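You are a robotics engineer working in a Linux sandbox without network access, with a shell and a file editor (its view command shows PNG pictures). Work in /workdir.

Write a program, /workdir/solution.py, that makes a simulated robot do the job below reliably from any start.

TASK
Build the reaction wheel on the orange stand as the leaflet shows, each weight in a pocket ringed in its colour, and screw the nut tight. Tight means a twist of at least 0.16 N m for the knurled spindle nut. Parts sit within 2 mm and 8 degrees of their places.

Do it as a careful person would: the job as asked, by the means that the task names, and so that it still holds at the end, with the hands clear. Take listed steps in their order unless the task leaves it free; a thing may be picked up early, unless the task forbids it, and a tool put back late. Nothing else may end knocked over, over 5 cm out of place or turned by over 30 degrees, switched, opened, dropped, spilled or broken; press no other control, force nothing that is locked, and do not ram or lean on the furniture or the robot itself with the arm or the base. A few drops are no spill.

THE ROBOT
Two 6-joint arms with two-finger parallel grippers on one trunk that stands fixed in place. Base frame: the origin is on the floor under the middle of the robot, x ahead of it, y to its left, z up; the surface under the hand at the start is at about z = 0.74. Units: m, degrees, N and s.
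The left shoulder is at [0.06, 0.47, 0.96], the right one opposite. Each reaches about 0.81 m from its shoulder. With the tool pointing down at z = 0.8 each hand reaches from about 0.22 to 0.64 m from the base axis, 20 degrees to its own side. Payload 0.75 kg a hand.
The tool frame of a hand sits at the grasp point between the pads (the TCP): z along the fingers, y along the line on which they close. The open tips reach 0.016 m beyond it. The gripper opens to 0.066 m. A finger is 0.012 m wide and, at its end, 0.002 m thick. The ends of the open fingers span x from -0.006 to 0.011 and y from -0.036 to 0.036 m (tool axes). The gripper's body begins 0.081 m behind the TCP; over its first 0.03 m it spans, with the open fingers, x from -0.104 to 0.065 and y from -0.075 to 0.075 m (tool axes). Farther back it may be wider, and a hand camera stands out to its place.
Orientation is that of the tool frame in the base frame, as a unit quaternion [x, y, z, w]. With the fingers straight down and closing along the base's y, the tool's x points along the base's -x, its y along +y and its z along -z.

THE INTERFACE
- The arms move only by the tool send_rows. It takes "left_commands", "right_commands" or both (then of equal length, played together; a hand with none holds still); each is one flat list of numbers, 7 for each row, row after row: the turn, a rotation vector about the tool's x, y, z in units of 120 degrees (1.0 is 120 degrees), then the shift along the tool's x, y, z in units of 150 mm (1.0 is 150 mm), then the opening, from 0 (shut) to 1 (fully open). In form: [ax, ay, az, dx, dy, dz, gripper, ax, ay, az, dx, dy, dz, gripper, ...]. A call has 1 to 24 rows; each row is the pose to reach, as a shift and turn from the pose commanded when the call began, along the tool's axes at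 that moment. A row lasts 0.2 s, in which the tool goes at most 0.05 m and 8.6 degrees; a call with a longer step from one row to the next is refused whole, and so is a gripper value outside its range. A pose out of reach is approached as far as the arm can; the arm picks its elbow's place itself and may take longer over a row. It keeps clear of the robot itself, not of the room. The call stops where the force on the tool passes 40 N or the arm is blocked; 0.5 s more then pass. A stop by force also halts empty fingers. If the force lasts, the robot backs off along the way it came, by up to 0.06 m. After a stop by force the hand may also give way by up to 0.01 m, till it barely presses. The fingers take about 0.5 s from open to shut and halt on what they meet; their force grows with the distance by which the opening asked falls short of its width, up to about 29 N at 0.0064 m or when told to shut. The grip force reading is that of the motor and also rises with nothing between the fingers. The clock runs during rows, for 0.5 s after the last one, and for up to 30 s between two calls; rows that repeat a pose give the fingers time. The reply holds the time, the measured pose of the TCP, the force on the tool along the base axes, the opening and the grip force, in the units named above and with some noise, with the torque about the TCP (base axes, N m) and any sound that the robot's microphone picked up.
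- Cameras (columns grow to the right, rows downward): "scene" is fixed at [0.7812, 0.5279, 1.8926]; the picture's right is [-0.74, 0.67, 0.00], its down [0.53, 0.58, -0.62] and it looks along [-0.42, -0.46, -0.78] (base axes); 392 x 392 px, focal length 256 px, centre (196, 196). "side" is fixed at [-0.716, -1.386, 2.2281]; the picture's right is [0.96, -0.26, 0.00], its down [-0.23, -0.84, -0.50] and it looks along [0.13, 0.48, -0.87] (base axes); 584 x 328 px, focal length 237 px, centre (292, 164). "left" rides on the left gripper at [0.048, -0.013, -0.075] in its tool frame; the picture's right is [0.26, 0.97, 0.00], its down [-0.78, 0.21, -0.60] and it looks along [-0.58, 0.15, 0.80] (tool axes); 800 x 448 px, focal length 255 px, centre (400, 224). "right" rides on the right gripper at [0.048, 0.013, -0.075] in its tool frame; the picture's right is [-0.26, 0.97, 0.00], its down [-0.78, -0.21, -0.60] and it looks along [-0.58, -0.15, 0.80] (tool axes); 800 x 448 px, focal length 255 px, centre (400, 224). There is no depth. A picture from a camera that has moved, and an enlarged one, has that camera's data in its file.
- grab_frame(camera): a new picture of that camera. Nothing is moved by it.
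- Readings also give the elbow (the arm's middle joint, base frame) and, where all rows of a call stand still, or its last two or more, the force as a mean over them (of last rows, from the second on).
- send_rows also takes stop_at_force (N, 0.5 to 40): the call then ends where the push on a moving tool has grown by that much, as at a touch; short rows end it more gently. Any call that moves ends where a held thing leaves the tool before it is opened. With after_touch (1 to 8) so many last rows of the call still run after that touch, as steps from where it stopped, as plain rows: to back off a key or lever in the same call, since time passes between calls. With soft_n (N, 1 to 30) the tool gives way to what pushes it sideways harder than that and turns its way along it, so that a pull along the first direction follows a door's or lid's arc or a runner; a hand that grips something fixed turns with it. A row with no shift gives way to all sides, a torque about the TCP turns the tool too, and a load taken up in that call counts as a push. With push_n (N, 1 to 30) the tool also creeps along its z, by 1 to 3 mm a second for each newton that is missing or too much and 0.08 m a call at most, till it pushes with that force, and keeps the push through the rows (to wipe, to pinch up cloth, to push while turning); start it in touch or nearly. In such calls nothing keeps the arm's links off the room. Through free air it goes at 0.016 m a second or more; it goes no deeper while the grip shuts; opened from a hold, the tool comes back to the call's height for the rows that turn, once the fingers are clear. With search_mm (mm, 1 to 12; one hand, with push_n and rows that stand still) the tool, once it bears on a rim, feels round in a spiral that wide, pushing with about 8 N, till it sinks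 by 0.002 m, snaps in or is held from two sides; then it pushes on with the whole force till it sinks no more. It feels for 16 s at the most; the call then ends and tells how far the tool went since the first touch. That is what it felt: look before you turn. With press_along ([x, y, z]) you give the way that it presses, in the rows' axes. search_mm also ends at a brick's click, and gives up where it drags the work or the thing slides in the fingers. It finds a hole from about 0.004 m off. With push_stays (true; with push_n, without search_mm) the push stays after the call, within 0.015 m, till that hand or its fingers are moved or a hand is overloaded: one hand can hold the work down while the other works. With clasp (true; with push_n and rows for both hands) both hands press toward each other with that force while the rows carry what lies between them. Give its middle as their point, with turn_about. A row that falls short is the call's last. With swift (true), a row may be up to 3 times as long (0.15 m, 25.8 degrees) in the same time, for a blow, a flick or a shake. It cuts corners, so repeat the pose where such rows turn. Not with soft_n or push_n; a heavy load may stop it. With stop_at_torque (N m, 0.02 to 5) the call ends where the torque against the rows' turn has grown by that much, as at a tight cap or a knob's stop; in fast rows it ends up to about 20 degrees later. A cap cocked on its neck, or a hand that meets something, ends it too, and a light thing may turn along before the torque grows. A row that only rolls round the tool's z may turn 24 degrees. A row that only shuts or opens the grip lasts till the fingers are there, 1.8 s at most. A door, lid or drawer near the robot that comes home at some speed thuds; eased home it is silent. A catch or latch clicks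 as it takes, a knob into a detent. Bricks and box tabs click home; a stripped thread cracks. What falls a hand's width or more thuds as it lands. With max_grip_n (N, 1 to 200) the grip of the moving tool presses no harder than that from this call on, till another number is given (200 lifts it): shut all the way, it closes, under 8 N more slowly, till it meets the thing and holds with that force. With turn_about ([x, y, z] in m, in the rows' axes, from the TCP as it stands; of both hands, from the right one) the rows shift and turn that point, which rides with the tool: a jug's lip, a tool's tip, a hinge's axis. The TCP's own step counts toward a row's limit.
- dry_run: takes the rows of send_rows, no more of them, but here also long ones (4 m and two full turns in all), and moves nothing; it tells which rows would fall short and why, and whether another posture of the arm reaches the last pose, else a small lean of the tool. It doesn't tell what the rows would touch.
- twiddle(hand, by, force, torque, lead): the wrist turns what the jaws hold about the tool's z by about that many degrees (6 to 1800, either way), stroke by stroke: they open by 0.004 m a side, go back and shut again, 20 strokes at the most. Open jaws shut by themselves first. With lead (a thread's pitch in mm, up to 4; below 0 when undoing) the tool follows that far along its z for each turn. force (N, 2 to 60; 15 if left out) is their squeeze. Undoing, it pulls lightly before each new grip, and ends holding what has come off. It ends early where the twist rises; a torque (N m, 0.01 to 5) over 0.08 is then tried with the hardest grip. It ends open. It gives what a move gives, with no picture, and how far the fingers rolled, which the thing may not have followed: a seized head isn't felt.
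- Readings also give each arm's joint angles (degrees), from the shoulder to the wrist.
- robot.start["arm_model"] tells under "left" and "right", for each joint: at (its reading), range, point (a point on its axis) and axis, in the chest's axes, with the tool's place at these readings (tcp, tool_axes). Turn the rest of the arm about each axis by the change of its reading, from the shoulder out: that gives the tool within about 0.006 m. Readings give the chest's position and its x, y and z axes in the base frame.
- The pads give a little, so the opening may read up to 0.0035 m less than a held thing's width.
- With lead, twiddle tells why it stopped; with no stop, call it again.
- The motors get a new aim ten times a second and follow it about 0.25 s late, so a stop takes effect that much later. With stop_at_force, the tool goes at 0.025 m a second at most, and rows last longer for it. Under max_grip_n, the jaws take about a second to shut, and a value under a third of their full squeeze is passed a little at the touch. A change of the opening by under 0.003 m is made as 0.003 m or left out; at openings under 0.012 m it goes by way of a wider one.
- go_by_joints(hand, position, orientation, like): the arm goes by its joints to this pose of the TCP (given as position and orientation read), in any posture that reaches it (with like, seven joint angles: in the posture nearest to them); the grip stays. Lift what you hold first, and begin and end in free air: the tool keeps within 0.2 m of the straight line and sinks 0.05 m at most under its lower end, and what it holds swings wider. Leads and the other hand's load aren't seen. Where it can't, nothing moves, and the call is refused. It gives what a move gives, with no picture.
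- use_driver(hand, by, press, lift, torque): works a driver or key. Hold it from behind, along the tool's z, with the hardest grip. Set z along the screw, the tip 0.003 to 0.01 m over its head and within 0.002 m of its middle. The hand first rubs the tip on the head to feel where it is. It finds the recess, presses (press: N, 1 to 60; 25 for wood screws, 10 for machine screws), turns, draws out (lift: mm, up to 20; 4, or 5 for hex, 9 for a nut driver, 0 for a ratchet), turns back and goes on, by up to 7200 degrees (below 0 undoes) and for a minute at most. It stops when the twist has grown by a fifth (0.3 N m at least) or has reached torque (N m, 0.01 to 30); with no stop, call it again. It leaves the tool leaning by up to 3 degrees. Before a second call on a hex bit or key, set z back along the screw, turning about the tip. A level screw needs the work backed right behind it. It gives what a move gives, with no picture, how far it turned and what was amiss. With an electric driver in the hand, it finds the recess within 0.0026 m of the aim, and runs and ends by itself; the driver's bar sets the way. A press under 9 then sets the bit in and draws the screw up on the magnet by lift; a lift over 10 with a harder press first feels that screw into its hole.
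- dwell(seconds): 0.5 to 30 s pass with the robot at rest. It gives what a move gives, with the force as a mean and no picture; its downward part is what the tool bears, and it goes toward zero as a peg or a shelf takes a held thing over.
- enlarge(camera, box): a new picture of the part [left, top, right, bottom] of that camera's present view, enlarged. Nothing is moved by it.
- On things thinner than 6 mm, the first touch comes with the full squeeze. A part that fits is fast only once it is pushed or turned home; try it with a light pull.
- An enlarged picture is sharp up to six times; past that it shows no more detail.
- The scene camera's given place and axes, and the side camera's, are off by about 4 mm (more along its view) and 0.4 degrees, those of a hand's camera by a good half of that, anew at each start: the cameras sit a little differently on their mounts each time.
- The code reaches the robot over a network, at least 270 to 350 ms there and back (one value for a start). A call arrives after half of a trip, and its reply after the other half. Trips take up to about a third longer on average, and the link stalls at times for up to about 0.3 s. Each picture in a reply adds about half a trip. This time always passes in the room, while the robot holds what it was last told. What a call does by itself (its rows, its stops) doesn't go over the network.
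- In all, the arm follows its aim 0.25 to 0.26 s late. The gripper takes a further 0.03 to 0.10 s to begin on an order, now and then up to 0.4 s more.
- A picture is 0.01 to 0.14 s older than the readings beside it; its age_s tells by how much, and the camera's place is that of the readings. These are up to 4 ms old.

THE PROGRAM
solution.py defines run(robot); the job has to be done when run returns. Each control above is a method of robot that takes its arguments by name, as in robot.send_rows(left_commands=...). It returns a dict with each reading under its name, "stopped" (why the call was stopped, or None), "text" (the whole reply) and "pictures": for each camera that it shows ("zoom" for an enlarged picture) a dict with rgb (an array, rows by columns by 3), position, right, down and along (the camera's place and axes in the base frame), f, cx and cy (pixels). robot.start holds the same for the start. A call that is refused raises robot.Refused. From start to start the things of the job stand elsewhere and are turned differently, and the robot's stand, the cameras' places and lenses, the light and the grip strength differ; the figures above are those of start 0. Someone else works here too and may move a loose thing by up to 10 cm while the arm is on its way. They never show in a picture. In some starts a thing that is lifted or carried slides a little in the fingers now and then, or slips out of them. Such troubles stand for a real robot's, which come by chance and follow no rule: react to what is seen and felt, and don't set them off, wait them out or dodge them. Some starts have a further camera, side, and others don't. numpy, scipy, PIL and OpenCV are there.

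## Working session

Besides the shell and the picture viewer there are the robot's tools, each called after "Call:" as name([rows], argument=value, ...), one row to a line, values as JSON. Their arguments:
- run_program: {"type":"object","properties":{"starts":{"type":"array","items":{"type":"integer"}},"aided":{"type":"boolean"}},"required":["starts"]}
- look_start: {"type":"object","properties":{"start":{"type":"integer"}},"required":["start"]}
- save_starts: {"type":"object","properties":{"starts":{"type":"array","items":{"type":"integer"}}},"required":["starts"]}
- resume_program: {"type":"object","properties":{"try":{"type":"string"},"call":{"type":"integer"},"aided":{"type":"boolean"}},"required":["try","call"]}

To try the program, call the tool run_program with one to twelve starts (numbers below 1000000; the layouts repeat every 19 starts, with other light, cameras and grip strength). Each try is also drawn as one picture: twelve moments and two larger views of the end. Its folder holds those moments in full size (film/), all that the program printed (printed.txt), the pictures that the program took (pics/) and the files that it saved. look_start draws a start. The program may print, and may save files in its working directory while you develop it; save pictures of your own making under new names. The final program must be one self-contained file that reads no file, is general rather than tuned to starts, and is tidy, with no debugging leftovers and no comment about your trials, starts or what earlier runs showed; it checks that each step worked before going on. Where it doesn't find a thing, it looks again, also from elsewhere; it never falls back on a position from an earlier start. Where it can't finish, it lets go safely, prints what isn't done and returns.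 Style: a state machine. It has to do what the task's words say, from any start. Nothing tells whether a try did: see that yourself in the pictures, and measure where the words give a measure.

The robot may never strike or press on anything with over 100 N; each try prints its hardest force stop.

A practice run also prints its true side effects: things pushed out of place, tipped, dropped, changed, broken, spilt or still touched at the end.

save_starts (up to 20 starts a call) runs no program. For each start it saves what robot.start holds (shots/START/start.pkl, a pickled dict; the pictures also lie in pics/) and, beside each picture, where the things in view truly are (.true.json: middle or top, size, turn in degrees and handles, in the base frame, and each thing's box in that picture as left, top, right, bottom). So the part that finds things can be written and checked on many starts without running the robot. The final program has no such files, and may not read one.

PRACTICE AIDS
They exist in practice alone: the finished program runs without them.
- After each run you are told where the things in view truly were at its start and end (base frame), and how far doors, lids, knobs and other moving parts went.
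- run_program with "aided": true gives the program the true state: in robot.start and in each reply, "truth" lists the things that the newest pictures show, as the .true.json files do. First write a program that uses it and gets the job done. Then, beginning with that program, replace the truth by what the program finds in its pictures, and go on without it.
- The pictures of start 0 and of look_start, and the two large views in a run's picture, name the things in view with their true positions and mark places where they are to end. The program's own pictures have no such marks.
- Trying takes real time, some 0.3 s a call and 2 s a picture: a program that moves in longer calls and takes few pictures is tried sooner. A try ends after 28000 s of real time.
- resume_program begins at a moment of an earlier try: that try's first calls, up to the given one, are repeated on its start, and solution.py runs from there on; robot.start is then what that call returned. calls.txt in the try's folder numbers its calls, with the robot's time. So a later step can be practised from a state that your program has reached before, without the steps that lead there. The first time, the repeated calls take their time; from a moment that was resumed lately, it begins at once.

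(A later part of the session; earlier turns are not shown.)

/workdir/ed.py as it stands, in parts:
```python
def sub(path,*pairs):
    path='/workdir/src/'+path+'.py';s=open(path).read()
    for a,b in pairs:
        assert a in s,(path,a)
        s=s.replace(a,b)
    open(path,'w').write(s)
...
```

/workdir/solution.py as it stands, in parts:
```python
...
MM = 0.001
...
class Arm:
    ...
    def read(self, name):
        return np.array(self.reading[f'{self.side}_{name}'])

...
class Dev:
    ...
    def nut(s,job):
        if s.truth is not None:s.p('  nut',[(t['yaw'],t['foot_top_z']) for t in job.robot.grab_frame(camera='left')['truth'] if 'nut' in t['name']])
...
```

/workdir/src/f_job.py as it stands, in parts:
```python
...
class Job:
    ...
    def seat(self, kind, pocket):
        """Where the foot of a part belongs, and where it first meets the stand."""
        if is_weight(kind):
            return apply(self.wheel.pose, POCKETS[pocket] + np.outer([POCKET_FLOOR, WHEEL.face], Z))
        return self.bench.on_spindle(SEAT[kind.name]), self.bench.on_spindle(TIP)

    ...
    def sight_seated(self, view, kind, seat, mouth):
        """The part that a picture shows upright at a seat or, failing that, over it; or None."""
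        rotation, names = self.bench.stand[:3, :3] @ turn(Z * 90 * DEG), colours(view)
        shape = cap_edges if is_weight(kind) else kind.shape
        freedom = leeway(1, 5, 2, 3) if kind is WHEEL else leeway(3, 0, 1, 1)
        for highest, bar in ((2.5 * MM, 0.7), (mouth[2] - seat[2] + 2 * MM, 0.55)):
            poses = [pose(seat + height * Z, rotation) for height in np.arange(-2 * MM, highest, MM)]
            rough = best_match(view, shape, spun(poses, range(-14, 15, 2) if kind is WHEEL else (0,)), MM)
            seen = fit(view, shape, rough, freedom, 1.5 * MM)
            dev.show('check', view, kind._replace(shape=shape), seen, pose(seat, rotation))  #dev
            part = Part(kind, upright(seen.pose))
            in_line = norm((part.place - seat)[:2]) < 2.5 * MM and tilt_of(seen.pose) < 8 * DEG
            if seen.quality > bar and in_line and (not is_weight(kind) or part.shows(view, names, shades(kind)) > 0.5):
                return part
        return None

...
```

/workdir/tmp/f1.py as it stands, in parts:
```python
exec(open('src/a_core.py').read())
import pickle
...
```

View /workdir/tmp/m.png

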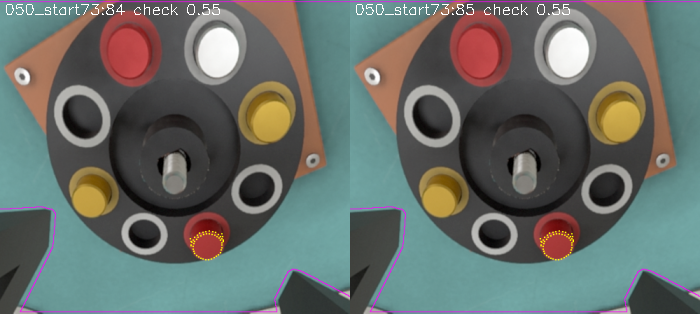

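```bash
cd /workdir && cat src/c_arm.py src/e_plan.py
```

```text
# ---------------------------------------------------------------- one arm with its camera

OPEN = 0.066
FEEL = 4.0
PITCH = np.eye(6)[1]
# The soft joints come to rest short of their command: by LAG when sinking, the shoulder by CLIMB more when rising.
LAG, CLIMB = np.array([0, 0.2, 0.2, -0.1, -0.3, 0.1]) * DEG, -1.7 * DEG
# The joints that steer in fine motion, and how far a command must lead them before they move.
STEER, FRICTION, TRIM = [0, 4], np.array([0.1, 0.2]) * DEG, np.array([0.6, 1.3]) * DEG
BRAKE, LAST_BIT = 0.5 * DEG, 7 * MM
LIMITS = np.array([[-150, -60, 0, -165, 14, -165], [150, 98, 165, 165, 118, 165]]) * DEG
# How far the true arm may be from the read one: in its joints, at its foot and at its hand.
DOUBT = np.r_[0.02, 0.015, 0.015, 0.04, 0.03, 0.05, leeway(0.5, 0.1, 3, 5), leeway(0.3, 0.3, 1, 1)]


class Slipped(Exception):
    """The part has left the fingers."""


class Blocked(Exception):
    """The arm could not follow its rows."""


def camera_of(picture):
    axes = np.array([picture['right'], picture['down'], picture['along']]).T
    return pose(picture['position'], Rotation.from_matrix(axes).as_matrix())


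def endwise(held):
    """Whether a part lies in the hand with its axis from finger to finger."""
    return abs(held[1, 2]) > 0.5


def span(kind, held):
    """How far a held part keeps the fingers apart."""
    return kind.face if endwise(held) else kind.width


class Arm:
    """Keeps track of the joint angles commanded, and of how the true arm differs from its readings."""

    def __init__(self, robot, side):
        self.robot, self.side, self.reading = robot, side, robot.start
        picture = robot.start['pictures'][side]
        self.given_mount = self.mount = inv(self.read_pose) @ camera_of(picture)
        self.balance = white_balance(picture)
        self.errors, self.sightings = np.zeros(len(DOUBT)), []
        self.lag, self.command = LAG.copy(), self.joints + LAG
        self.opening, self.holding, self.held = OPEN, None, np.eye(4)

    def read(self, name):
        return np.array(self.reading[f'{self.side}_{name}'])

    @property
    def read_pose(self):
        return pose(self.read('position'), Rotation.from_quat(self.read('orientation')).as_matrix())

    @property
    def joints(self):
        return inverse(shifted(self.read_pose, -SHOULDER[self.side]))

    @property
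    def pose(self):
        return self.pose_at(self.joints)

    @property
    def push(self):
        """Upward force on the tool, with the joints' friction in it."""
        return self.read('ft_force')[2]

    def pose_at(self, joints, errors=None):
        """The true pose of the tool at these readings."""
        errors = self.errors if errors is None else errors
        return shifted(step(errors[6:12]) @ forward(joints + errors[:6])[0] @ step(errors[12:]), SHOULDER[self.side])

    def joints_for(self, T):
        own = inv(step(self.errors[6:12])) @ shifted(T, -SHOULDER[self.side]) @ inv(step(self.errors[12:]))
        return inverse(own) - self.errors[:6]

    def ease(self, T):
        """How far the elbow stays from being stretched at pose T; negative if the arm cannot go there."""
        joints = self.joints_for(T)
        return joints[2] - 28 * DEG if np.all((LIMITS[0] < joints) & (joints < LIMITS[1])) else -1.0

    def play(self, path, opening=None, **options):
        """Runs through a list of joint commands."""
        self.opening = self.opening if opening is None else opening
        for begin in range(0, len(path), 20):
            origin, rows = forward(self.command)[0], []
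            for joints in path[begin:begin + 20]:
                move = step_between(origin, forward(joints)[0])
                rows += [*move[:3] / (120 * DEG), *move[3:] / 0.15, min(self.opening / OPEN, 1.0)]
            self.reading = self.robot.send_rows(**{f'{self.side}_commands': [float(v) for v in rows]}, **options)
            self.command = self.joints + self.lag if self.reading['stopped'] else joints
            if self.holding and not self.grips(self.holding):
                raise Slipped
            if self.reading['stopped']:
                raise Blocked(self.reading['stopped'])

    def grips(self, kind):
        return self.read('finger_gap') > span(kind, self.held) - 4 * MM

    def set_fingers(self, opening, **options):
        if opening:
            self.holding = None
        self.play([self.command] * 4, opening, **options)

    def move(self, T, pace=0.03, opening=None):
        """Goes straight to a pose, `pace` metres a row."""
        start, goal = self.command - self.lag, self.joints_for(T)
        climb = PITCH * CLIMB * (goal[1] < self.joints[1] - 0.5 * DEG)
        for count in itertools.count(max(1, math.ceil(norm(T[:3, 3] - self.pose_at(start)[:3, 3]) / pace))):
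            path = [q + self.lag + climb * min(1, (k + 1) / 3) for k, q in enumerate(route(start, goal, count))]
            path.append(goal + self.lag + climb)
            poses = [forward(q)[0] for q in [self.command] + path]
            steps = np.array([step_between(*pair) for pair in zip(poses, poses[1:])])
            if norm(steps[:, :3]).max() < 7.5 * DEG and norm(steps[:, 3:]).max() < 0.047:
                return self.play(path, opening)

    def rise(self):
        """Lifts the hand to where it can turn freely, which is higher if it leans far."""
        T = raised(self.pose, 0.22 if leans_far(self.pose) else 0.15)
        if T[2, 3] > self.pose[2, 3] + 0.01:
            self.move(T, 0.02)

    def look(self, point=None, size=0.0):
        """A picture from the hand, enlarged round a point so that it shows `size` metres from top to bottom."""
        if point is None:
            picture = self.robot.grab_frame(camera=self.side)['pictures'][self.side]
        else:
            whole = View(self.robot.start['pictures'][self.side], self.pose @ self.mount)
            frame = np.array(whole.free.shape[::-1])
            box = frame * np.clip(size * whole.scale(point) / frame[1], 1 / 6, 1)
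            corner = np.clip(whole.project(point) - box / 2, 0, frame - box)
            edges = [int(round(v)) for v in (*corner, *(corner + box))]
            picture = self.robot.enlarge(camera=self.side, box=edges)['pictures']['zoom']
        axes = (camera_of(picture) @ inv(self.given_mount))[:3, :3]
        joints = inverse(pose(self.read('position') - SHOULDER[self.side], axes))
        tool = self.pose_at(joints)
        view = View(picture, tool @ self.mount, self.balance)
        view.joints, view.tool = joints, tool
        view.hide_fingers(tool, self.read('finger_gap') + 3.4 * MM * bool(self.holding))
        return view

    def find_mount(self):
        """Places the camera on the hand by where it sees the tips of the open fingers."""
        view = self.look(apply(self.pose, 0.008 * Z), 0.055)
        view.free[2:-2, 2:-2] = 1
        rough = best_match(view, fingertip_edges, shifts(view.tool, 7.5 * MM, 1.5 * MM, (X, Y, Z)), 1.5 * MM)
        tips = fit(view, fingertip_edges, rough, leeway(0, 0, 5, 5), 1.5 * MM)
        if tips.quality > 0.7:
            self.mount = inv(tips.pose) @ view.camera
        return tips.quality > 0.7

    def calibrate(self, view, sighting, stand, stand_known):
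        """Adds a sighting of the stand and solves for the arm's errors; returns the stand's pose."""
        spread = np.linalg.inv(sighting.information + np.eye(6)) + np.diag(leeway(0.08, 0.08, 0.25, 0.25) ** 2)
        trust = np.linalg.cholesky(np.linalg.inv(spread)).T
        self.sightings.append((view.joints, inv(view.tool) @ sighting.pose, trust))
        doubt = np.r_[DOUBT, 0.1, 0.02, 0.02]
        if stand_known:
            doubt[9:11], doubt[18:] = 0.02, 1e-6

        def misses(x):
            moved = stand @ step(np.r_[0, 0, x[18:], 0])
            return np.concatenate([weight @ step_between(self.pose_at(joints, x[:18]) @ seen, moved)
                                   for joints, seen, weight in self.sightings] + [x / doubt])

        x = least_squares(misses, np.r_[self.errors, 0, 0, 0], loss='soft_l1', f_scale=2, x_scale=doubt, max_nfev=20).x
        self.errors = x[:18]
        return stand @ step(np.r_[0, 0, x[18:], 0])


class Servo:
    """Fine motion of one point of the tool: the shoulder lowers it, the base and the wrist steer it sideways.

    It begins by sinking onto pose T in free air, to learn the shoulder's lag there.
    """

    def __init__(self, arm, T, point):
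        arm.move(T, 0.006)
        arm.lag[1] = (arm.command - arm.joints)[1]
        self.arm, self.axes, self.point = arm, T[:3, :3], point
        self.level, self.free_pushes, self.trim = self.place[2], [arm.push], np.zeros(2)

    @property
    def place(self):
        return apply(self.arm.pose, self.point)

    @property
    def load(self):
        """The force with which the point bears on something."""
        return self.arm.push - np.median(self.free_pushes)

    @property
    def sways(self):
        """How each joint moves the point."""
        T, axes, places = forward(self.arm.joints)
        return np.cross(axes, apply(T, self.point) - places)

    def miss(self, target):
        """The sideways error that would be left after the shoulder alone had made the last bit of the way down."""
        drop, arc = np.clip(self.place[2] - target[2], 0, LAST_BIT), self.sways[1]
        return (target - self.place + drop * arc / arc[2])[:2]

    def joints_at(self, target, height):
        return self.arm.joints_for(pose(np.r_[target[:2], height] - self.axes @ self.point, self.axes))

    def nudge(self, target, sink, gain=0.3, sweep=0.0, wiggle=0.0):
        """One small step toward a target, with the shoulder commanded lower by `sink`, or held if that is None.

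        The steering joints are trimmed by `gain` and helped over their friction. The wrist then swings the
        point through a spiral of radius `sweep`, and rolls to and fro by `wiggle`.
        """
        self.level -= sink or 0.0
        height = np.clip(self.place[2], self.level - LAST_BIT, self.level + LAST_BIT)
        command = self.joints_at(target, np.clip(target[2], height - LAST_BIT, height))
        command[1] = self.joints_at(target, self.level)[1] - BRAKE * (sink is None)
        sways = self.sways[:, :2]
        wanted = np.linalg.solve(sways[STEER].T, self.miss(target))
        wanted *= np.abs(wanted) * norm(sways[STEER]) > 0.35 * MM
        self.trim = np.clip(self.trim + gain * wanted, -TRIM, TRIM)
        command[STEER] += self.trim + FRICTION * np.sign(wanted)
        path = [command + self.arm.lag]
        if sweep or wiggle:
            for phase in np.arange(1, 17) / 16 * math.pi:
                aside = sweep * math.sin(phase) * np.array([math.cos(5 * phase), math.sin(5 * phase)])
                wrist = np.r_[np.linalg.solve(sways[3:5].T, aside), wiggle * math.sin(2 * phase)]
                path.append(path[0] + np.r_[0, 0, 0, wrist])
        self.arm.play(path)
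        dev.step(self, target, sink, gain, sweep)  #dev

    def lower(self, target, tolerance):
        """Lowers the point onto a target, or till something bears it; it waits wherever it is out of line."""
        waits = 0
        for _ in range(40):
            above = self.place[2] - target[2]
            if above < 0.8 * MM or self.load > 3.5:
                break
            if norm(self.miss(target)) > tolerance * (1 + (waits / 12) ** 2) + 0.3 * max(0.0, above - LAST_BIT):
                waits += 1
                self.nudge(target, None)
            else:
                self.nudge(target, np.clip(0.7 * above, 1.5 * MM, 3.5 * MM))
                if self.load < 2.5:
                    self.free_pushes.append(self.arm.push)

    def centre(self, target, tolerance):
        """Steers the point back in line with a target, if it has strayed."""
        for _ in range(4):
            if norm((target - self.place)[:2]) > tolerance and self.load < 2.5:
                self.nudge(target, None)

    def press(self, target, **options):
        """One step down, or up, toward bearing lightly on whatever is below."""
        self.nudge(target, np.clip(0.7 * MM * (FEEL - self.load), -2 * MM, 3 * MM), 0.3 * (self.load < 2), **options)


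# ---------------------------------------------------------------- planning grasps

PAD = np.array([0.0033, 0, 0.0115])
# Where the edge of a rim lies on the pad of the open finger that goes under it.
RIM = np.array([0, -0.032, 0.004])
SPARE = 0.013
ROLLS = np.array([0, 20, -20, 40, -40, 60, -60, 80, -80]) * DEG
ALL_ROUND = np.arange(-180, 180, 30) * DEG
Plan = namedtuple('Plan', 'cost arm part held spot')


def hold(kind, lean, centred=False):
    """The pose of a part in a hand that leans by this much. A centred part is on the tool's own axis."""
    pad = PAD * [not centred, 1, 1]
    above_tips = (0.016 - pad[2]) * math.cos(lean) + (0.008 - pad[0]) * math.sin(lean)
    return pose(pad) @ inv(pose((kind.tips + above_tips) * Z, turn(-Y * lean) @ FINGERS_DOWN))


def lean_of(held):
    return math.atan2(-held[0, 2], -held[2, 2])


def squared(held):
    """The pose of a round part in the hand with its y along the fingers' closing."""
    return pose(held[:3, 3], (turn(-Y * lean_of(held)) @ FINGERS_DOWN).T)


def foot_out(kind, held):
    """The pose of a part in the hand. If its ends are alike, the one away from the hand is taken for its foot."""
    return Part(kind, held).flipped if kind.reversible and held[2, 2] > 0 else held


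def by_rim(kind, held):
    return kind in FLAT and endwise(held)


def pinched(kind, held):
    """The pose in the hand of a wheel or disc, once the fingers have shut on its rim."""
    side = np.sign(held[1, 2])
    return pose((RIM[2] + kind.radius) * Z - side * kind.face / 2 * Y, turn(-X * side * 90 * DEG))


def backward(part, T):
    """The way from a part's rim, within its plane, out to where a finger is clear of it."""
    out = apply(inv(part.pose), T[:3, 3]) * [1, 1, 0]
    return 0.02 * part.pose[:3, :3] @ out / norm(out)


def must_lie(held):
    """Whether a part is held so that the hand cannot stand it on the table."""
    return endwise(held) or held[2, 2] > -0.25


def opening_for(part, held):
    """How far the fingers open for a part. A weight that has toppled often leaves them little room."""
    if by_rim(part.kind, held):
        return OPEN
    return span(part.kind, held) + (8 * MM if part.toppled and is_weight(part.kind) else SPARE)


def ground(kind, held, tilt):
    """The pose in the hand of the spot under a part that touches the table with its axis tilted by an angle."""
    axis = FINGERS_DOWN @ held[:3, 2]
    heading = np.r_[axis[:2], 0] / (norm(axis[:2]) + 1e-9)
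    axes = swing(axis, math.cos(tilt) * Z + math.sin(tilt) * heading) @ FINGERS_DOWN
    part = Part(kind, pose(TABLE * Z, axes) @ held)
    return inv(pose(-np.r_[part.middle[:2], part.lowest], axes))


def footings(kind, held):
    """Sets of ways to put a held part down, as (turn about the vertical, pose of the spot in the hand, cost)."""
    if must_lie(held):
        tilts = (30, 40) if by_rim(kind, held) else (90,) if held[2, 2] < 0.85 else (180,)
        return [[(roll, ground(kind, held, tilt * DEG), -10) for roll in ALL_ROUND for tilt in tilts]]
    # A small part that is held across the fingers may be put down aslant, and rights itself.
    tilts = range(0, 21 if is_weight(kind) else 1 if kind in FLAT else 41, 10)
    plain = [(roll, squared(held), 0) for roll in ROLLS[:5]]
    awkward = [(roll, ground(kind, held, tilt * DEG), 0.3 * tilt - 7) for roll in ALL_ROUND for tilt in tilts]
    usual = kind in FLAT or -10 * DEG < lean_of(held) < (30 if is_weight(kind) else 57) * DEG
    return [plain, awkward] if usual else [awkward]


def facing(arm, place, roll=0.0):
    """An upright pose at a place, turned by `roll` from pointing away from the shoulder."""
    return pose(place, turn(Z * (bearing(arm.side, place) + roll)))


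def handles(arm, part):
    """The pose of a round part, spun or flipped in each way in which the fingers may close along its y."""
    slant = part.pose[:3, :3] @ upright(part.pose)[:3, :3].T
    if not part.toppled:
        return [pose(part.place, slant @ facing(arm, part.place, roll)[:3, :3]) for roll in ROLLS]
    level = Part(part.kind, pose(part.place, slant @ turn(Z * math.atan2(part.pose[1, 2], part.pose[0, 2]))))
    return spun([level.pose] + [level.flipped] * part.kind.reversible, (0, 180))


def above(T, part, level):
    """Tool pose T, lifted till the fingers that are open round a part stay above some level."""
    tips = apply(T, np.vstack(fingers(part.kind.width + SPARE)))
    return shifted(T, max(0.0, level - tips[:, 2].min()) * Z)


def strain(arm, T):
    """What it costs the arm to work at pose T and to come to it from above; infinite if it cannot."""
    ease, rolls = min(arm.ease(T), arm.ease(raised(T, 0.15))), np.abs(arm.joints_for(T)[3::2]) / DEG
    if ease < 0 or rolls[0] > (100 if leans_far(T) else 65):
        return math.inf
    return max(0.0, 12 - ease / DEG) + 0.05 * rolls.sum()


class Planner:
    """Chooses which hand takes a part and how, and where a part that is out of the left hand's way is put down."""

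    def __init__(self, bench, left, right):
        self.bench, self.left, self.right = bench, left, right

    def cost(self, arm, T, part, opening, finished=False):
        """The cost of having the open hand round a part at tool pose T."""
        cost = strain(arm, T)
        if cost == math.inf:
            return cost
        points, needs = hand_points(opening)
        room = min((self.bench.room(apply(T, points), part, finished) - needs).min(),
                   apply(T, BODY)[:, 2].min() - TABLE - 8 * MM)
        return math.inf if room < 0 else cost + 2 * max(0.0, 6 - room / MM)

    def option(self, arm, T, part, finished):
        """A grasp at tool pose T, or a little higher in a tight place, as (cost, pose of the part in the hand)."""
        opening = opening_for(part, inv(T) @ part.pose)
        tools = [shifted(T, rise * MM * Z) for rise in ((0, 1.5, 3, 4.5) if part.stray else (0,))]
        costs = [self.cost(arm, T, part, opening, finished) + 4 * k for k, T in enumerate(tools)]
        return min(costs), inv(tools[np.argmin(costs)]) @ part.pose

    def pinches(self, arm, part):
        """Grasps that only get a small toppled part out of a corner: from above, by its sides or a weight's ends."""
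        heading = math.atan2(part.pose[1, 2], part.pose[0, 2])
        yaws, asides = ((0, 90, 180, 270), (-2, -1, 0, 1, 2)) if is_weight(part.kind) else ((0, 180), (0,))
        for yaw, lean, aside in itertools.product(yaws, range(-40, 41, 10), asides):
            axes = turn(Z * (heading + yaw * DEG)) @ turn(-Y * lean * DEG) @ FINGERS_DOWN
            along = 1.5 * MM * axes[:, 0] if yaw % 180 else 3 * MM * part.pose[:3, 2]
            T = pose(part.middle + aside * along - axes @ PAD, axes)
            cost, held = self.option(arm, above(T, part, TABLE + 2 * MM), part, False)
            if cost < math.inf:
                yield cost + 2 * abs(aside), held

    def rims(self, arm, part):
        """Grasps for a toppled wheel or disc: one finger goes under its rim and lifts that to the other."""
        edge = pose([part.kind.radius, 0, part.kind.face], np.array([Y, -Z, -X]).T)
        downward = part.pose if part.pose[2, 2] < 0 else part.reversed
        for handle, pitch, roll in itertools.product(spun([downward], range(0, 360, 15)), (20, 30, 40), (0, 180)):
            T = handle @ edge @ pose(rotation=turn(X * pitch * DEG)) @ pose(-RIM, turn(Z * roll * DEG))
            tools = [T, shifted(T, backward(part, T))]
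            if min(apply(each, np.vstack(fingers(OPEN)))[:, 2].min() for each in tools) > TABLE - 1 * MM:
                cost = max(self.cost(arm, each, part, OPEN) for each in tools)
                if cost < math.inf:
                    yield cost + 0.4 * pitch, inv(T) @ part.pose

    def grasps(self, arm, part, leans, direct=False, finished=False):
        """The best grasp at each lean, as (cost, pose of the part in the hand)."""
        level = TABLE + part.lowest + 2 * MM
        for lean in leans:
            held = hold(part.kind, lean * DEG, centred=direct and part.kind is NUT)
            options = [self.option(arm, above(handle @ inv(held), part, level), part, finished)
                       for handle in handles(arm, Part(part.kind, part.flipped) if part.face_down else part)]
            if direct and part.kind is WHEEL:
                options = [(cost + self.mounting(WHEEL, held, self.bench.on_spindle(SEAT['wheel']))[0], held)
                           for cost, held in options]
            cost, held = min(options, key=first)
            if cost < math.inf:
                yield cost + 0.3 * abs(lean - (15 if is_weight(part.kind) else 0)), held

    def mounting(self, kind, held, place):
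        """The best tool pose for setting a held part upright at a place on the stand, with its cost."""
        if kind is WHEEL:
            tools = [pose(place, self.bench.stand[:3, :3] @ turn(Z * yaw * DEG)) @ inv(held) for yaw in (90, -90)]
        else:
            tools = [facing(self.left, place, roll) @ inv(squared(held)) for roll in ROLLS[:5]]
        return min(((strain(self.left, T), T) for T in tools), key=first)

    def direct(self, part, finished=False):
        """A plan to take a part with the left hand straight to the stand, or None."""
        if part.toppled:
            return None
        leans = (0,) if part.kind is NUT else (10, 15, 20, 25) if is_weight(part.kind) else (0, 5, 10, 15)
        grasps = self.grasps(self.left, part, leans, direct=True, finished=finished)
        return min((Plan(cost, self.left, part, held, None) for cost, held in grasps), key=first, default=None)

    def relay(self, part, finished=False):
        """A plan to bring a part to where the left hand can take it, or None."""
        def leaning(leans):
            return functools.partial(self.grasps, leans=leans, finished=finished)

        if not part.toppled:
            ways = [leaning(range(0, 56, 5))]
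        elif part.kind in FLAT:
            ways = [self.rims] if part.face_down else [leaning(range(-40, 56, 5)), self.rims]
        elif part.face_down:
            # The nut is turned over in two goes. The first lays it on its side, once it is where that can be done.
            ways = [leaning((-40, -35, 40, 45, 50, 55)), leaning((0, 10, 20, 30))]
        else:
            ways = [leaning(range(-70, 71, 5)), self.pinches]
        for way in ways:
            grasps = [(cost, arm, held) for arm in (self.right, self.left) for cost, held in way(arm, part)]
            for cost, arm, held in sorted(grasps, key=first)[:8]:
                carried = pinched(part.kind, held) if by_rim(part.kind, held) else foot_out(part.kind, held)
                spot = self.spot(arm, part, carried)
                if spot is not None:
                    return Plan(100 + cost, arm, part, held, spot)
        return None

    def spot(self, arm, part, held):
        """A tool pose for putting a held part down on bare mat where the left hand can take it, or None."""
        kind, places = part.kind, GRID[::12, ::12].reshape(-1, 3)
        room = self.bench.free_round(places) - kind.radius
        reach = norm((places - SHOULDER['left'])[:, :2])
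        costs = norm(places - part.place) + 6 * np.maximum(0, 0.04 - room) + 4 * np.maximum(0, reach - 0.56)
        lying = must_lie(held) and not by_rim(kind, held)
        usable = (room > (0.04 if lying else 0.018)) & (reach < 0.64) & (reach > 0.3)
        opening = opening_for(Part(kind, np.eye(4)), held)
        for ways, place in itertools.product(footings(kind, held), places[usable][np.argsort(costs[usable])]):
            tools = [(facing(arm, place, roll) @ inv(footing), extra) for roll, footing, extra in ways]
            cost, T = min(((self.cost(arm, T, part, opening) + extra, T) for T, extra in tools), key=first)
            if cost < 15 and self.serves(Part(kind, T @ held if lying else pose(place, upright(T @ held)[:3, :3]))):
                return T
        return None

    def serves(self, part):
        """Whether a part that is put down like this can be taken from there to its next place."""
        if part.toppled:
            return any(cost < 35 for cost, _ in self.grasps(self.left, part, (-60, -50, 50, 60)))
        return self.direct(part, finished=True) is not None
```

```bash
cd /workdir && cat src/d_bench.py; cat fv.py mv.py
```

```text
# ---------------------------------------------------------------- the parts, and finding them

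# rim: radii between which its top shows `colour`; width: where it is gripped; tips: height of the finger tips then.
Kind = namedtuple('Kind', 'name colour shape radius height rim face width tips reversible', defaults=[False])
STAND = Kind('stand', ORANGE, stand_edges, 0.085, 0.095, (0.030, 0.052), 0.010, 0, 0)
SPACER = Kind('spacer', BLUE, spacer_edges, 0.013, 0.010, (0.008, 0.012), 0.010, 0.026, 0.002, True)
WHEEL = Kind('wheel', BLACK, wheel_edges, 0.050, 0.023, (0.010, 0.047), 0.012, 0.026, 0.0135)
DISC = Kind('clamp disc', GREY, disc_edges, 0.039, 0.013, (0.014, 0.036), 0.003, 0.026, 0.005)
NUT = Kind('nut', GREEN, nut_edges, 0.015, 0.015, (0.006, 0.013), 0.015, 0.030, 0.004)
WEIGHTS = {colour: Kind(f'{name} weight', colour, weight_edges, 0.007, 0.020, (0, 0.0045), 0.020, 0.014, 0.011, True)
           for colour, name in ((RED, 'red'), (GREY, 'steel'), (YELLOW, 'brass'))}
RINGS = (YELLOW, GREY, RED, GREY) * 2
FLAT = [WHEEL, DISC]
KINDS = [WHEEL, DISC, NUT, SPACER, *WEIGHTS.values()]

CELL = 1.5 * MM
GRID = np.dstack(np.broadcast_arrays(np.arange(0.18, 0.82, CELL)[:, None], np.arange(-0.42, 0.58, CELL), TABLE))


def is_weight(kind):
    return kind.shape is weight_edges


def shades(kind):
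    """The colours that a part may show: brass can look orange, and the wheel's underside grey."""
    return {YELLOW: (YELLOW, ORANGE), BLACK: (BLACK, GREY)}.get(kind.colour, kind.colour)


def round_share(mask, inner, outer):
    """For each cell, the share of a ring round it that the mask covers."""
    steps = np.arange(-math.ceil(outer / CELL), math.ceil(outer / CELL) + 1) * CELL
    radii = np.hypot(*np.meshgrid(steps, steps))
    ring = ((radii >= inner) & (radii <= outer)).astype(np.float32)
    return cv2.filter2D(mask.astype(np.float32), -1, ring / ring.sum(), borderType=cv2.BORDER_CONSTANT)


def spots(plan, kind):
    """The places in a colour plan of the table that look like a kind of thing, the likeliest first."""
    inside = round_share(plan == kind.colour, *kind.rim)
    around = round_share(plan == MAT, kind.radius + 4 * MM, kind.radius + 14 * MM)
    alone = round_share(plan == kind.colour, kind.radius + 2 * MM, kind.radius + 8 * MM) < 0.36
    score = (inside + around) * (inside > (0.45 if kind.radius >= WHEEL.radius else 0.65)) * (around > 0.3) * alone
    places = []
    while score.max() > 0 and len(places) < 8:
        places.append(GRID[np.unravel_index(score.argmax(), score.shape)])
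        score[norm(GRID - places[-1]) < kind.radius + 12 * MM] = 0
    return places


def spun(poses, angles):
    return [T @ pose(rotation=turn(Z * angle * DEG)) for T in poses for angle in angles]


def measure(view, kind, T, reach, freedom, angles=(0,), names=None):
    """Finds a thing within `reach` of pose T, or turned from it by one of the angles; first by colour, if named."""
    spacing = max(reach / 5, 0.5 * MM)
    by_colour = names is not None and kind is not WHEEL
    guide = view.copy(np.dstack([names == kind.colour] * 3) * np.float32(60)) if by_colour else view
    T = best_match(guide, kind.shape, spun(shifts(T, reach, spacing, T[:2, :3]), angles), spacing)
    return fit(view, kind.shape, T, freedom, max(1.5 * spacing, 1.2 * MM))


def solid(view, mask, point):
    """A mask without what is as thin as the rings round the pockets, at the distance of a point."""
    width = max(2, round(4.3 * MM * view.scale(point)))
    brush = cv2.getStructuringElement(cv2.MORPH_ELLIPSE, (width, width))
    return cv2.morphologyEx(np.uint8(mask), cv2.MORPH_OPEN, brush)


def sunken(kind, seen):
    """Whether a sighting would put a part into the table."""
    return Part(kind, seen.pose).lowest < -8 * MM


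def measure_among(view, kind, middles, attitudes, spacing, freedom):
    """Finds a part that has its middle near one of some points and its axes near one of some rotations."""
    own_colour, options = solid(view, colours(view) == kind.colour, middles.mean(0)), []
    guide = view if kind is WHEEL else view.copy(0.25 * view.rgb + np.float32(60) * own_colour[..., None])
    for axes in attitudes:
        poses = np.tile(pose(rotation=axes), (len(middles), 1, 1))
        poses[:, :3, 3] = middles - kind.height / 2 * axes[:, 2]
        scores = match_scores(guide, kind.shape, poses, spacing)
        options.append((scores.max(), poses[scores.argmax()]))
    sightings = []
    for _, T in sorted(options, key=lambda option: -option[0])[:3 + len(options) // 12]:
        rough = fit(view, kind.shape, T, freedom, 1.5 * spacing)
        sightings.append(fit(view, kind.shape, rough.pose, freedom, 1 * MM))
    return max(sightings, key=lambda each: each.quality * min(each.seen, 0.8) - 0.2 * sunken(kind, each))


def measure_lying(view, kind, point):
    """Finds a part that lies on its side on the table, about on the line of sight to a point."""
    grid = shifts(pose(view.point_at(view.project(point), kind.radius)), 7.5 * MM, 1.5 * MM)
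    attitudes = [turn(Z * heading * DEG) @ turn(Y * 90 * DEG) for heading in range(0, 180, 12)]
    freedom = np.array([10 * DEG, 0, 0, 1 * MM, 5 * MM, 5 * MM])
    return measure_among(view, kind, np.array(grid)[:, :3, 3], attitudes, 1.5 * MM, freedom)


def measure_wedged(view, kind, mouth):
    """Finds a weight that is stuck aslant in the mouth of a pocket."""
    grid = shifts(pose(mouth + 3.3 * MM * Z), 3 * MM, 1 * MM)
    attitudes = [turn(Z * heading * DEG) @ turn(Y * tilt * DEG)
                 for tilt in (20, 35, 50, 65) for heading in range(0, 360, 10)]
    return measure_among(view, kind, np.array(grid)[:, :3, 3], attitudes, 1 * MM, leeway(10, 0, 1, 1))


def measure_tumbled(view, kind, point, on_wheel=False):
    """Finds a part that lies anyhow, at any height up to the spindle's tip, about on the line of sight to a point."""
    eye, spacing = view.camera[:3, 3], math.hypot(kind.radius, kind.height / 2) / 6
    sight = (point - eye) / norm(point - eye)
    heights, levels, steps = ((0.070, 0.078), 2, 5) if on_wheel else ((0.004, TIP + 0.005), 7, 3)
    far, near = (max((TABLE + height - eye[2]) / sight[2], 0.06) for height in heights)
    grid = [T for distance in np.geomspace(near, far, levels)
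            for T in shifts(pose(eye + distance * sight, swing(Z, sight)), steps * spacing, spacing)]
    attitudes = [turn(Z * heading) @ turn(Y * tilt) @ turn(Z * spin * DEG)
                 for tilt in np.arange(0, 121 if kind.reversible else 181, 15) * DEG
                 for heading in np.linspace(0, 2 * math.pi, max(1, round(24 * math.sin(tilt))), endpoint=False)
                 for spin in (range(0, 45, 9) if kind is WHEEL and tilt < 2 else (0,))]
    middles, freedom = np.array(grid)[:, :3, 3], leeway(15, 10 * (kind is WHEEL), 20, 20)
    top, underside = ([axes for axes in attitudes if side * axes[:, 2] @ sight < 0.1] for side in (1, -1))
    if kind.reversible:
        return measure_among(view, kind, middles, top, spacing, freedom)
    sightings = [measure_among(view, kind, middles, side, spacing, freedom) for side in (top, underside)]
    for T in [T for seen in sightings for T in look_alikes(Part(kind, seen.pose), eye)]:
        rough = measure(view, kind, T, 6 * MM, freedom, range(0, 45, 3) if kind is WHEEL else (0,))
        sightings.append(fit(view, kind.shape, rough.pose, freedom, 1.5 * MM))
    return max(sightings, key=lambda each: 0 if sunken(kind, each) else each.merit)


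def look_alikes(part, eye):
    """The other poses in which a round part shows the same outline: turned over, or half round the line of sight."""
    half_turn = pose(part.middle, turn(math.pi * (part.middle - eye) / norm(part.middle - eye))) @ pose(-part.middle)
    return part.reversed, half_turn @ part.pose, half_turn @ part.reversed


def ring_colours(view, names, T):
    """The colour of each ring of a wheel at pose T; None where it cannot be told."""
    seen = colours_at(view, names, apply(T, POCKETS[:, None] + 8.9 * MM * ring_of(24) + WHEEL.face * Z))
    votes = np.array([(seen == RED).sum(1), (seen == GREY).sum(1), np.isin(seen, (YELLOW, ORANGE)).sum(1)])
    return [(RED, GREY, YELLOW)[v.argmax()] if v.max() >= 6 else None for v in votes.T]


def yellow_first(view, names, T):
    """The wheel's pose with x through the yellow pockets, which is along its slotted bore."""
    rings = ring_colours(view, names, T)
    marks = [sum(rings[(start + k) % 8] == colour for k, colour in enumerate(RINGS))
             for start in range(4)]
    return T @ pose(rotation=turn(Z * np.argmax(marks) * 45 * DEG)) if max(marks) >= 4 else None


def looks_empty(view, mouth):
    """Whether a picture shows nothing but the dark inside of a pocket."""
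    points = mouth + np.vstack([radius * MM * ring_of(12) for radius in (2, 5)])
    return (colours_at(view, colours(view), points) == BLACK).mean() > 0.9


def find_parts(view, names):
    """The loose parts that stand on the table in a picture, as (kind, pose)."""
    found, plans = [], {}
    for kind in KINDS:
        if kind.face not in plans:
            plans[kind.face] = colours_at(view, names, GRID + kind.face * Z)
        for place in spots(plans[kind.face], kind):
            taken = any(norm(T[:3, 3] - place) < other.radius + kind.radius for other, T in found)
            if taken or norm(place - view.camera[:3, 3]) > 0.45:
                continue
            if kind is WHEEL:
                seen = measure(view, kind, pose(place), 10 * MM, leeway(0, 10, 5, 0), range(0, 45, 5))
                T = yellow_first(view, names, seen.pose)
            else:
                seen = measure(view, kind, pose(place), 10 * MM, leeway(0, 0, 5, 0), names=names)
                T = seen.pose
            if T is None or seen.quality <= 0.6 or seen.seen <= 0.7:
                continue
            if not is_weight(kind) or measure_lying(view, kind, place + kind.face * Z).quality < seen.quality + 0.05:
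                found.append((kind, T))
    return found


class Part:
    """A thing of some kind at a pose, which has its origin in the middle of the foot."""

    def __init__(self, kind, T):
        self.kind, self.pose = kind, T

    @property
    def place(self):
        return self.pose[:3, 3]

    @property
    def middle(self):
        return apply(self.pose, self.kind.height / 2 * Z)

    @property
    def flipped(self):
        """Its pose when the top is taken for the foot."""
        return self.pose @ pose(self.kind.height * Z, turn(Y * math.pi))

    @property
    def reversed(self):
        """Its pose when it is turned over with its rim left in place."""
        return self.pose @ pose(self.kind.face * Z, turn(Y * math.pi))

    @property
    def stray(self):
        """Whether it does anything but stand level on the table."""
        return tilt_of(self.pose) > 3 * DEG or self.place[2] > TABLE + 5 * MM

    @property
    def toppled(self):
        return tilt_of(self.pose) > 25 * DEG

    @property
    def face_down(self):
        return self.pose[2, 2] < -0.3

    @property
    def lowest(self):
        """The height of its lowest point over the table."""
        rings = [(self.kind.radius, 0), (self.kind.radius, self.kind.face), (self.kind.width / 2, self.kind.height)]
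        return min(apply(self.pose, radius * ring_of(16) + height * Z)[:, 2].min() for radius, height in rings) - TABLE

    def corners(self, margin=0.0):
        """Points round its foot and its top."""
        rim = (self.kind.radius + margin) * ring_of(16)
        return apply(self.pose, np.vstack([rim, rim + (self.kind.height + margin) * Z]))

    def posts(self):
        """Upright cylinders that enclose it, as (point on the axis, radius, height of the top over that point)."""
        if tilt_of(self.pose) > 5 * DEG:
            offsets = self.corners() - self.middle
            return [(self.middle, norm(offsets[:, :2]).max(), offsets[:, 2].max())]
        return [(self.place, self.kind.radius, self.kind.face), (self.place, self.kind.width / 2, self.kind.height)]

    def overlaps(self, other):
        return norm(self.middle - other.middle) < 0.8 * (self.kind.radius + other.kind.radius)

    def shows(self, view, names, colour, heights=(1.0,)):
        """The share of it that has some colour in a picture, taken at these fractions of the height of its face."""
        ring = np.mean(self.kind.rim) * ring_of(12)
        points = apply(self.pose, np.array([ring + height * self.kind.face * Z for height in heights]))
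        return np.isin(colours_at(view, names, points), colour).mean()


# ---------------------------------------------------------------- the bench

# Heights on the stand: the spindle's tip, and the seats of the parts.
TIP, SEAT = 0.095, {'spacer': 0.044, 'wheel': 0.054, 'clamp disc': 0.077, 'nut': 0.0905}
POCKET_FLOOR = 0.003
# Points on the front and the sides of the gripper's body.
BODY = MM * np.array([(x, y, z) for x in np.linspace(-104, 65, 12) for y in np.linspace(-75, 75, 11)
                      for z in (-81, -110, -140) if z == -81 or x in (-104, 65) or abs(y) == 75])


@functools.cache
def hand_points(opening):
    """Points on the fingers and under the gripper's body, with the room that each of them needs."""
    blades = [tip + share * (corner - tip) for blade in fingers(opening)[:2] for tip in blade[:4] for corner in blade
              for share in (0, 0.06, 0.12, 0.25, 0.45, 0.7, 1)]
    points = np.vstack([np.unique(np.round(blades, 3), axis=0), *fingers(opening)[2:], BODY])
    return points, np.interp(-points[:, 2], [-0.005, 0.081], [2 * MM, 8 * MM])


class Bench:
    """What is known of the table: the stand, the parts on it, the loose parts and the bare mat between them."""

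    def __init__(self, stand):
        self.stand, self.mounted, self.loose = stand, [], []
        self.bare = np.zeros(GRID.shape[:2], bool)
        self.clutter = np.zeros(GRID.shape[:2])

    def on_spindle(self, height):
        return self.stand[:3, 3] + height * Z

    def knows(self, part):
        return any(other.kind is part.kind and part.overlaps(other) for other in self.loose + self.mounted)

    def note(self, view, is_real):
        """Brings the knowledge up to date with a picture. Parts that are new in it have to pass a test."""
        names, view = colours(view), view.copy()
        view.hide(Part(WHEEL, pose(self.on_spindle(0.057))).corners(1 * MM) if len(self.mounted) > 1
                  else Part(NUT, pose(self.on_spindle(0.040))).corners(8 * MM))
        strays = [part for part in self.loose if part.stray]
        found = [part for part in itertools.starmap(Part, find_parts(view, names))
                 if not any(map(part.overlaps, strays)) and (self.knows(part) or is_real(part))]
        unchanged = [part for part in self.loose if part not in strays and not any(map(part.overlaps, found))
                     and part.shows(view, names, MAT) < 0.9]
        self.loose = strays + unchanged + found
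        self.bare |= (colours_at(view, names, GRID) == MAT) & (norm(GRID - view.camera[:3, 3]) < 0.6)
        for place, radius in [(self.on_spindle(0), STAND.radius)] + [(part.place, part.kind.radius) for part in found]:
            self.bare |= norm(GRID - place) < radius + 0.012
        # Whatever else covers the mat, such as the leaflet, is taken for a steep hill.
        self.clutter = 1.8 * CELL * cv2.distanceTransform((~self.bare).astype(np.uint8), cv2.DIST_L2, 3)

    def mouths(self):
        """The mouths of the mounted wheel's pockets that hold no weight yet."""
        mouths = [mouth for wheel in self.mounted[1:2] for mouth in apply(wheel.pose, POCKETS + WHEEL.face * Z)]
        return [mouth for mouth in mouths if all(norm((part.place - mouth)[:2]) > 0.01 for part in self.mounted)]

    def patches(self, view, kind):
        """Points where a picture shows something like a part that nothing known accounts for, the likeliest first."""
        names, view, blocked = colours(view), view.copy(), []
        for part in self.loose + [part for part in self.mounted if part.kind.colour == kind.colour]:
            view.hide(part.corners(1.5 * MM))
        low = SEAT['clamp disc' if self.mounted[1:] else 'spacer']
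        view.hide(np.vstack([self.on_spindle(height) + 6 * MM * ring_of(8) for height in (low, TIP)]))
        for mouth in self.mouths():
            if looks_empty(view, mouth):
                view.hide(mouth + 11.5 * MM * ring_of(16))
            elif view.sees(mouth + 5 * MM * ring_of(6)).all() and norm(mouth - view.camera[:3, 3]) < 0.2:
                blocked.append(mouth)
        coloured = np.isin(names, shades(kind)) & (names != ORANGE) & (view.free > 0)
        mask = solid(view, coloured, view.point_at(view.middle, 0.05 if self.mounted[1:] else 0.03))
        _, _, stats, pixels = cv2.connectedComponentsWithStats(mask)
        expected, options = math.pi * (kind.radius ** 2 + kind.height ** 2 / 16), []
        for area, pixel in zip(stats[1:, cv2.CC_STAT_AREA], pixels[1:]):
            point = view.point_at(pixel, 0.03)
            oddness = abs(math.log(area / view.scale(point) ** 2 / expected))
            if oddness < 1.8 and norm(point - view.camera[:3, 3]) < 0.33:
                options.append((oddness, point))
        return [point for _, point in sorted(options, key=first)[:4]] + blocked * is_weight(kind)

    def identify(self, view, kind, point):
        """Takes in the part that an enlarged picture shows about a point, however it lies."""
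        names, options = colours(view), [(measure_tumbled(view, kind, point), 0.8)]
        if is_weight(kind):
            options.append((measure_lying(view, kind, point), 0.7))
            if norm(view.point_at(view.project(point), 0.074) - self.on_spindle(0.074)) < WHEEL.radius:
                options.append((measure_tumbled(view, kind, point, on_wheel=True), 0.78))
            options += [(measure_wedged(view, kind, mouth), 0.7) for mouth in self.mouths()
                        if norm(view.project(mouth) - view.project(point)) < 12 * MM * view.scale(mouth)]
        for seen, bar in sorted(options, key=lambda option: option[1] - option[0].quality):
            dev.show('stray', view, kind, seen, pose(point))  #dev
            if seen.quality < bar:
                break
            part = self.settled(view, names, Part(kind, seen.pose)) if seen.seen > 0.6 else None
            if part and not self.knows(part):
                return self.loose.append(part)

    def settled(self, view, names, part):
        """A sighted part, made to rest on the table if it nearly does; None if its colour or its place belie it."""
        kind, heights = part.kind, (0.1, 0.3, 0.5, 0.7, 0.9)
        if part.shows(view, names, shades(kind), heights) < 0.3:
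            return None
        if is_weight(kind) and part.shows(view, names, BLACK, heights) > (0.35 if kind.colour == GREY else 0.1):
            return None
        T = part.flipped if kind.reversible and part.pose[2, 2] < 0 else part.pose
        T = yellow_first(view, names, T) if kind is WHEEL and not part.toppled else T
        if T is None:
            return None
        part = Part(kind, levelled(T) if abs(T[2, 2]) > math.cos(4 * DEG) else T)
        height, sight = part.lowest, part.middle - view.camera[:3, 3]
        if height < 7 * MM:
            part.pose = shifted(part.pose, -height * sight / sight[2])
        borne = height < 0.025 or norm((part.middle - self.on_spindle(0))[:2]) < WHEEL.radius + kind.radius
        return part if borne and self.bare[self.cells(part.middle[None])].all() else None

    def cells(self, points):
        return tuple(np.clip((points - GRID[0, 0])[:, :2] / CELL, 0, np.array(self.bare.shape) - 1).astype(int).T)

    def free_round(self, places):
        """The radius of bare, empty mat round each place."""
        to_clutter = CELL * cv2.distanceTransform(self.bare.astype(np.uint8), cv2.DIST_L2, 3)[self.cells(places)]
        to_parts = [norm((places - place)[:, :2]) - radius for part in self.loose for place, radius, _ in part.posts()]
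        return np.min([to_clutter - 0.01, norm(places - self.on_spindle(0)) - STAND.radius, *to_parts], axis=0)

    def room(self, points, but=None, finished=False):
        """For each point, about how far it is from everything on the table, except one part."""
        stack = [(0.042, 0.040), (0.015, 0.044), (0.006, TIP)] + [(WHEEL.radius, 0.080), (0.015, 0.091)] * finished
        posts = [(self.on_spindle(0), radius, top) for radius, top in stack]
        posts += [post for part in self.loose + self.mounted if part is not but for post in part.posts()]
        places, radii, tops = (np.array(column) for column in zip(*posts))
        offsets = points[:, None] - places
        to_posts = np.maximum(norm(offsets[..., :2]) - radii, offsets[..., 2] - tops).min(1)
        to_plate = norm(np.maximum(np.abs(apply(inv(self.stand), points)) - PLATE * MM, 0))
        hill = self.clutter[self.cells(points)]
        to_hill = np.where(hill > 5 * MM, 0.5 * (points[:, 2] - TABLE - hill), 1.0)
        return np.min([to_posts, to_plate, to_hill], axis=0)
# fv.py run cols scale idx... : overlays of logged fits
exec(open('/workdir/dv.py').read())
import glob,re
def load(run):
    F=pickle.load(open(f'/workdir/runs/{run}/fits.pkl','rb'));files=sorted([f for f in glob.glob(f'/workdir/runs/{run}/pics/*.png') if not f.split('/')[-1].startswith('000')],key=lambda f:int(f.split('/')[-1].split('_')[0]))
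    files=files[-int(re.search(r'(\d+) pictures',open(f'/workdir/runs/{run}/printed.txt').read())[1]):]
    for e in F:e['file']=files[e['npic']-1] if e['npic']<=len(files) else None
    return F
def view(e):
    v=View(dict(rgb=np.array(Image.open(e['file']).convert('RGB')),f=e['f'],cx=e['middle'][0],cy=e['middle'][1]),e['camera'],e['balance']);v.tool=e['tool']
    v.free=np.unpackbits(e['free'])[:v.free.size].reshape(v.free.shape).astype('f');return v
if __name__=='__main__' and len(sys.argv)>4:
    F=load(sys.argv[1]);ims=[];sc=float(sys.argv[3])
    for i in map(int,sys.argv[4:]):
        e=F[i];im=overlay(view(e),[(globals()[e['shape']],e['pose'])])[:,100:700].copy();im=cv2.resize(im,None,fx=sc,fy=sc,interpolation=cv2.INTER_AREA);cv2.putText(im,f"{i} {e['tag']} {e['quality']:.2f}",(4,14),0,0.5,(255,255,255),1);ims.append(im)
    sheet(ims,int(sys.argv[2]))
# mv.py cols scale run:idx ...
__name__='x';exec(open('/workdir/fv.py').read())
ims=[];C={};sc=float(sys.argv[2])
for a in sys.argv[3:]:
    r,i=a.split(':');F=C[r]=C.get(r) or load(r);e=F[int(i)]
    im=overlay(view(e),[(globals()[e['shape']],e['pose'])])[:,150:650].copy();im=cv2.resize(im,None,fx=sc,fy=sc,interpolation=cv2.INTER_AREA)
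    cv2.putText(im,f"{a} {e['tag']} {e['quality']:.2f}",(4,14),0,0.5,(255,255,255),1);ims.append(im)
    K={k.name:k for k in KINDS}.get(e['kind']);c=apply(e['world'],Part(K,e['pose']).middle)
    t=min(e['truth'] or [dict(centre=[0,0,0],name='',tilt=0)],key=lambda t:norm(t['centre']-c)+(e['kind'].split()[-1] not in t['name']));print(a,t['name'][:8],(c-t['centre'])/MM,'tilt',t['tilt'],round(tilt_of(e['pose'])/DEG))
sheet(ims,int(sys.argv[1]))
```

```bash
cd /workdir && python3 - <<'E'
from ed import *
sub('src/f_job.py',("(mouth[2] - seat[2] + 2 * MM, 0.55)):","(mouth[2] - seat[2] + 2 * MM, 0.5)):"))
E
cp -r src src_051; python3 build.py final; wc -l solution.py; grep -n "dev\b" solution.py; awk 'length>120{print FILENAME": "FNR}' solution.py; head -40 solution.py; python3 -m pyflakes solution.py 2>&1 | head; python3 -c "import solution"; grep -n "open(\|truth\|pickle" solution.py; tail -12 solution.py
```

```text
1894 lines
1894 solution.py
import copy
import enum
import functools
import itertools
import math
import operator
from collections import Counter, namedtuple

import cv2
import numpy as np
from scipy.optimize import least_squares
from scipy.spatial.transform import Rotation

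MM = 0.001
DEG = math.pi / 180
TABLE = 0.74
X, Y, Z = np.eye(3)
first = operator.itemgetter(0)


# ---------------------------------------------------------------- poses

def turn(vector):
    """Rotation matrix of a rotation vector."""
    return cv2.Rodrigues(np.asarray(vector, float))[0]


def turn_of(matrix):
    """Rotation vector of a rotation matrix."""
    return Rotation.from_matrix(matrix).as_rotvec()


def pose(position=(0, 0, 0), rotation=np.eye(3)):
    T = np.eye(4)
    T[:3, :3] = rotation
    T[:3, 3] = position
    return T


def inv(T):
python3.13: No module named pyflakes
        if arm.holding:
            T = self.planner.spot(arm, Part(arm.holding, arm.pose @ arm.held), arm.held)
            T = shifted(arm.pose, -0.012 * Z) if T is None else T
            self.travel(arm, shifted(T, 0.035 * Z))
            self.put_down(arm, T)
        for arm in self.arms.values():
            self.park(arm)
        return State.DONE


def run(robot):
    Job(robot).run()Traceback (most recent call last):
  File "<stdin>", line 2, in <module>
  File "/workdir/ed.py", line 2, in sub
    path='/workdir/src/'+path+'.py';s=open(path).read()
                                      ~~~~^^^^^^
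FileNotFoundError: [Errno 2] No such file or directory: '/workdir/src/src/f_job.py.py'
```

```bash
cd /workdir && cat build.py && python3 - <<'E'
from ed import *
sub('f_job',("(mouth[2] - seat[2] + 2 * MM, 0.55)):","(mouth[2] - seat[2] + 2 * MM, 0.5)):"))
s=open('src/a_core.py').read()
doc='''"""Builds the reaction wheel on the orange stand: spacer, wheel, eight weights, clamp disc and nut.

Both arms first calibrate themselves on the stand and survey the table with their hand cameras. The left hand
then mounts one part after another and looks whether each one sits; the right hand brings it the parts that it
cannot reach. The class Job, at the end of this file, is the state machine.
"""
'''
open('src/a_core.py','w').write(doc+s)
E
rm -r src_051; cp -r src src_051; python3 build.py final; head -8 solution.py; grep -n "dev\b" solution.py; awk 'length>120{print FILENAME": "FNR}' solution.py; python3 -c "import solution"; tail -c 50 solution.py | xxd | tail -2
python3 - <<'E'
import ast,re
src=open('/workdir/solution.py').read();t=ast.parse(src)
names=set()
for n in ast.walk(t):
    if isinstance(n,(ast.FunctionDef,ast.ClassDef)):names.add(n.name)
for n in t.body:
    if isinstance(n,ast.Assign):
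        for x in ast.walk(n.targets[0]):
            if isinstance(x,ast.Name):names.add(x.id)
print([n for n in names if len(re.findall(r'\b'+n+r'\b',src))<2])
E
```

```text
# build.py [final] | build.py dev [stop-expression] [run-folder call]
import sys,pickle,re
src=''.join(open(f'/workdir/src/{f}.py').read() for f in ('a_core','b_vision','c_arm','d_bench','e_plan','f_job'))
if sys.argv[1]=='final':
    src=''.join(l for l in src.splitlines(True) if not l.rstrip().endswith('#dev'))
else:
    stop=sys.argv[2] if len(sys.argv)>2 else 'False';res=None
    if len(sys.argv)>3:res=pickle.dumps(pickle.load(open(f'/workdir/runs/{sys.argv[3]}/snaps.pkl','rb'))[int(sys.argv[4])])
    src+=f'\nSTOP=lambda job,state:{stop}\nRESUME={res!r}\nFROM={int(sys.argv[4]) if res else 0}\n'+open('/workdir/src/z_dev.py').read()
import os
if os.environ.get('X'):src+=open('/workdir/src/'+os.environ['X']+'.py').read()
open('/workdir/solution.py','w').write(src);compile(src,'solution.py','exec');print(len(src.splitlines()),'lines')
1900 lines
"""Builds the reaction wheel on the orange stand: spacer, wheel, eight weights, clamp disc and nut.

Both arms first calibrate themselves on the stand and survey the table with their hand cameras. The left hand
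then mounts one part after another and looks whether each one sits; the right hand brings it the parts that it
cannot reach. The class Job, at the end of this file, is the state machine.
"""
import copy
import enum
['tighten', 'choose', 'check', 'approach', 'start_nut', 'recover', 'set_down', 'check_nut', 'find_stand', 'run_nut_down']bash: xxd: command not found
```

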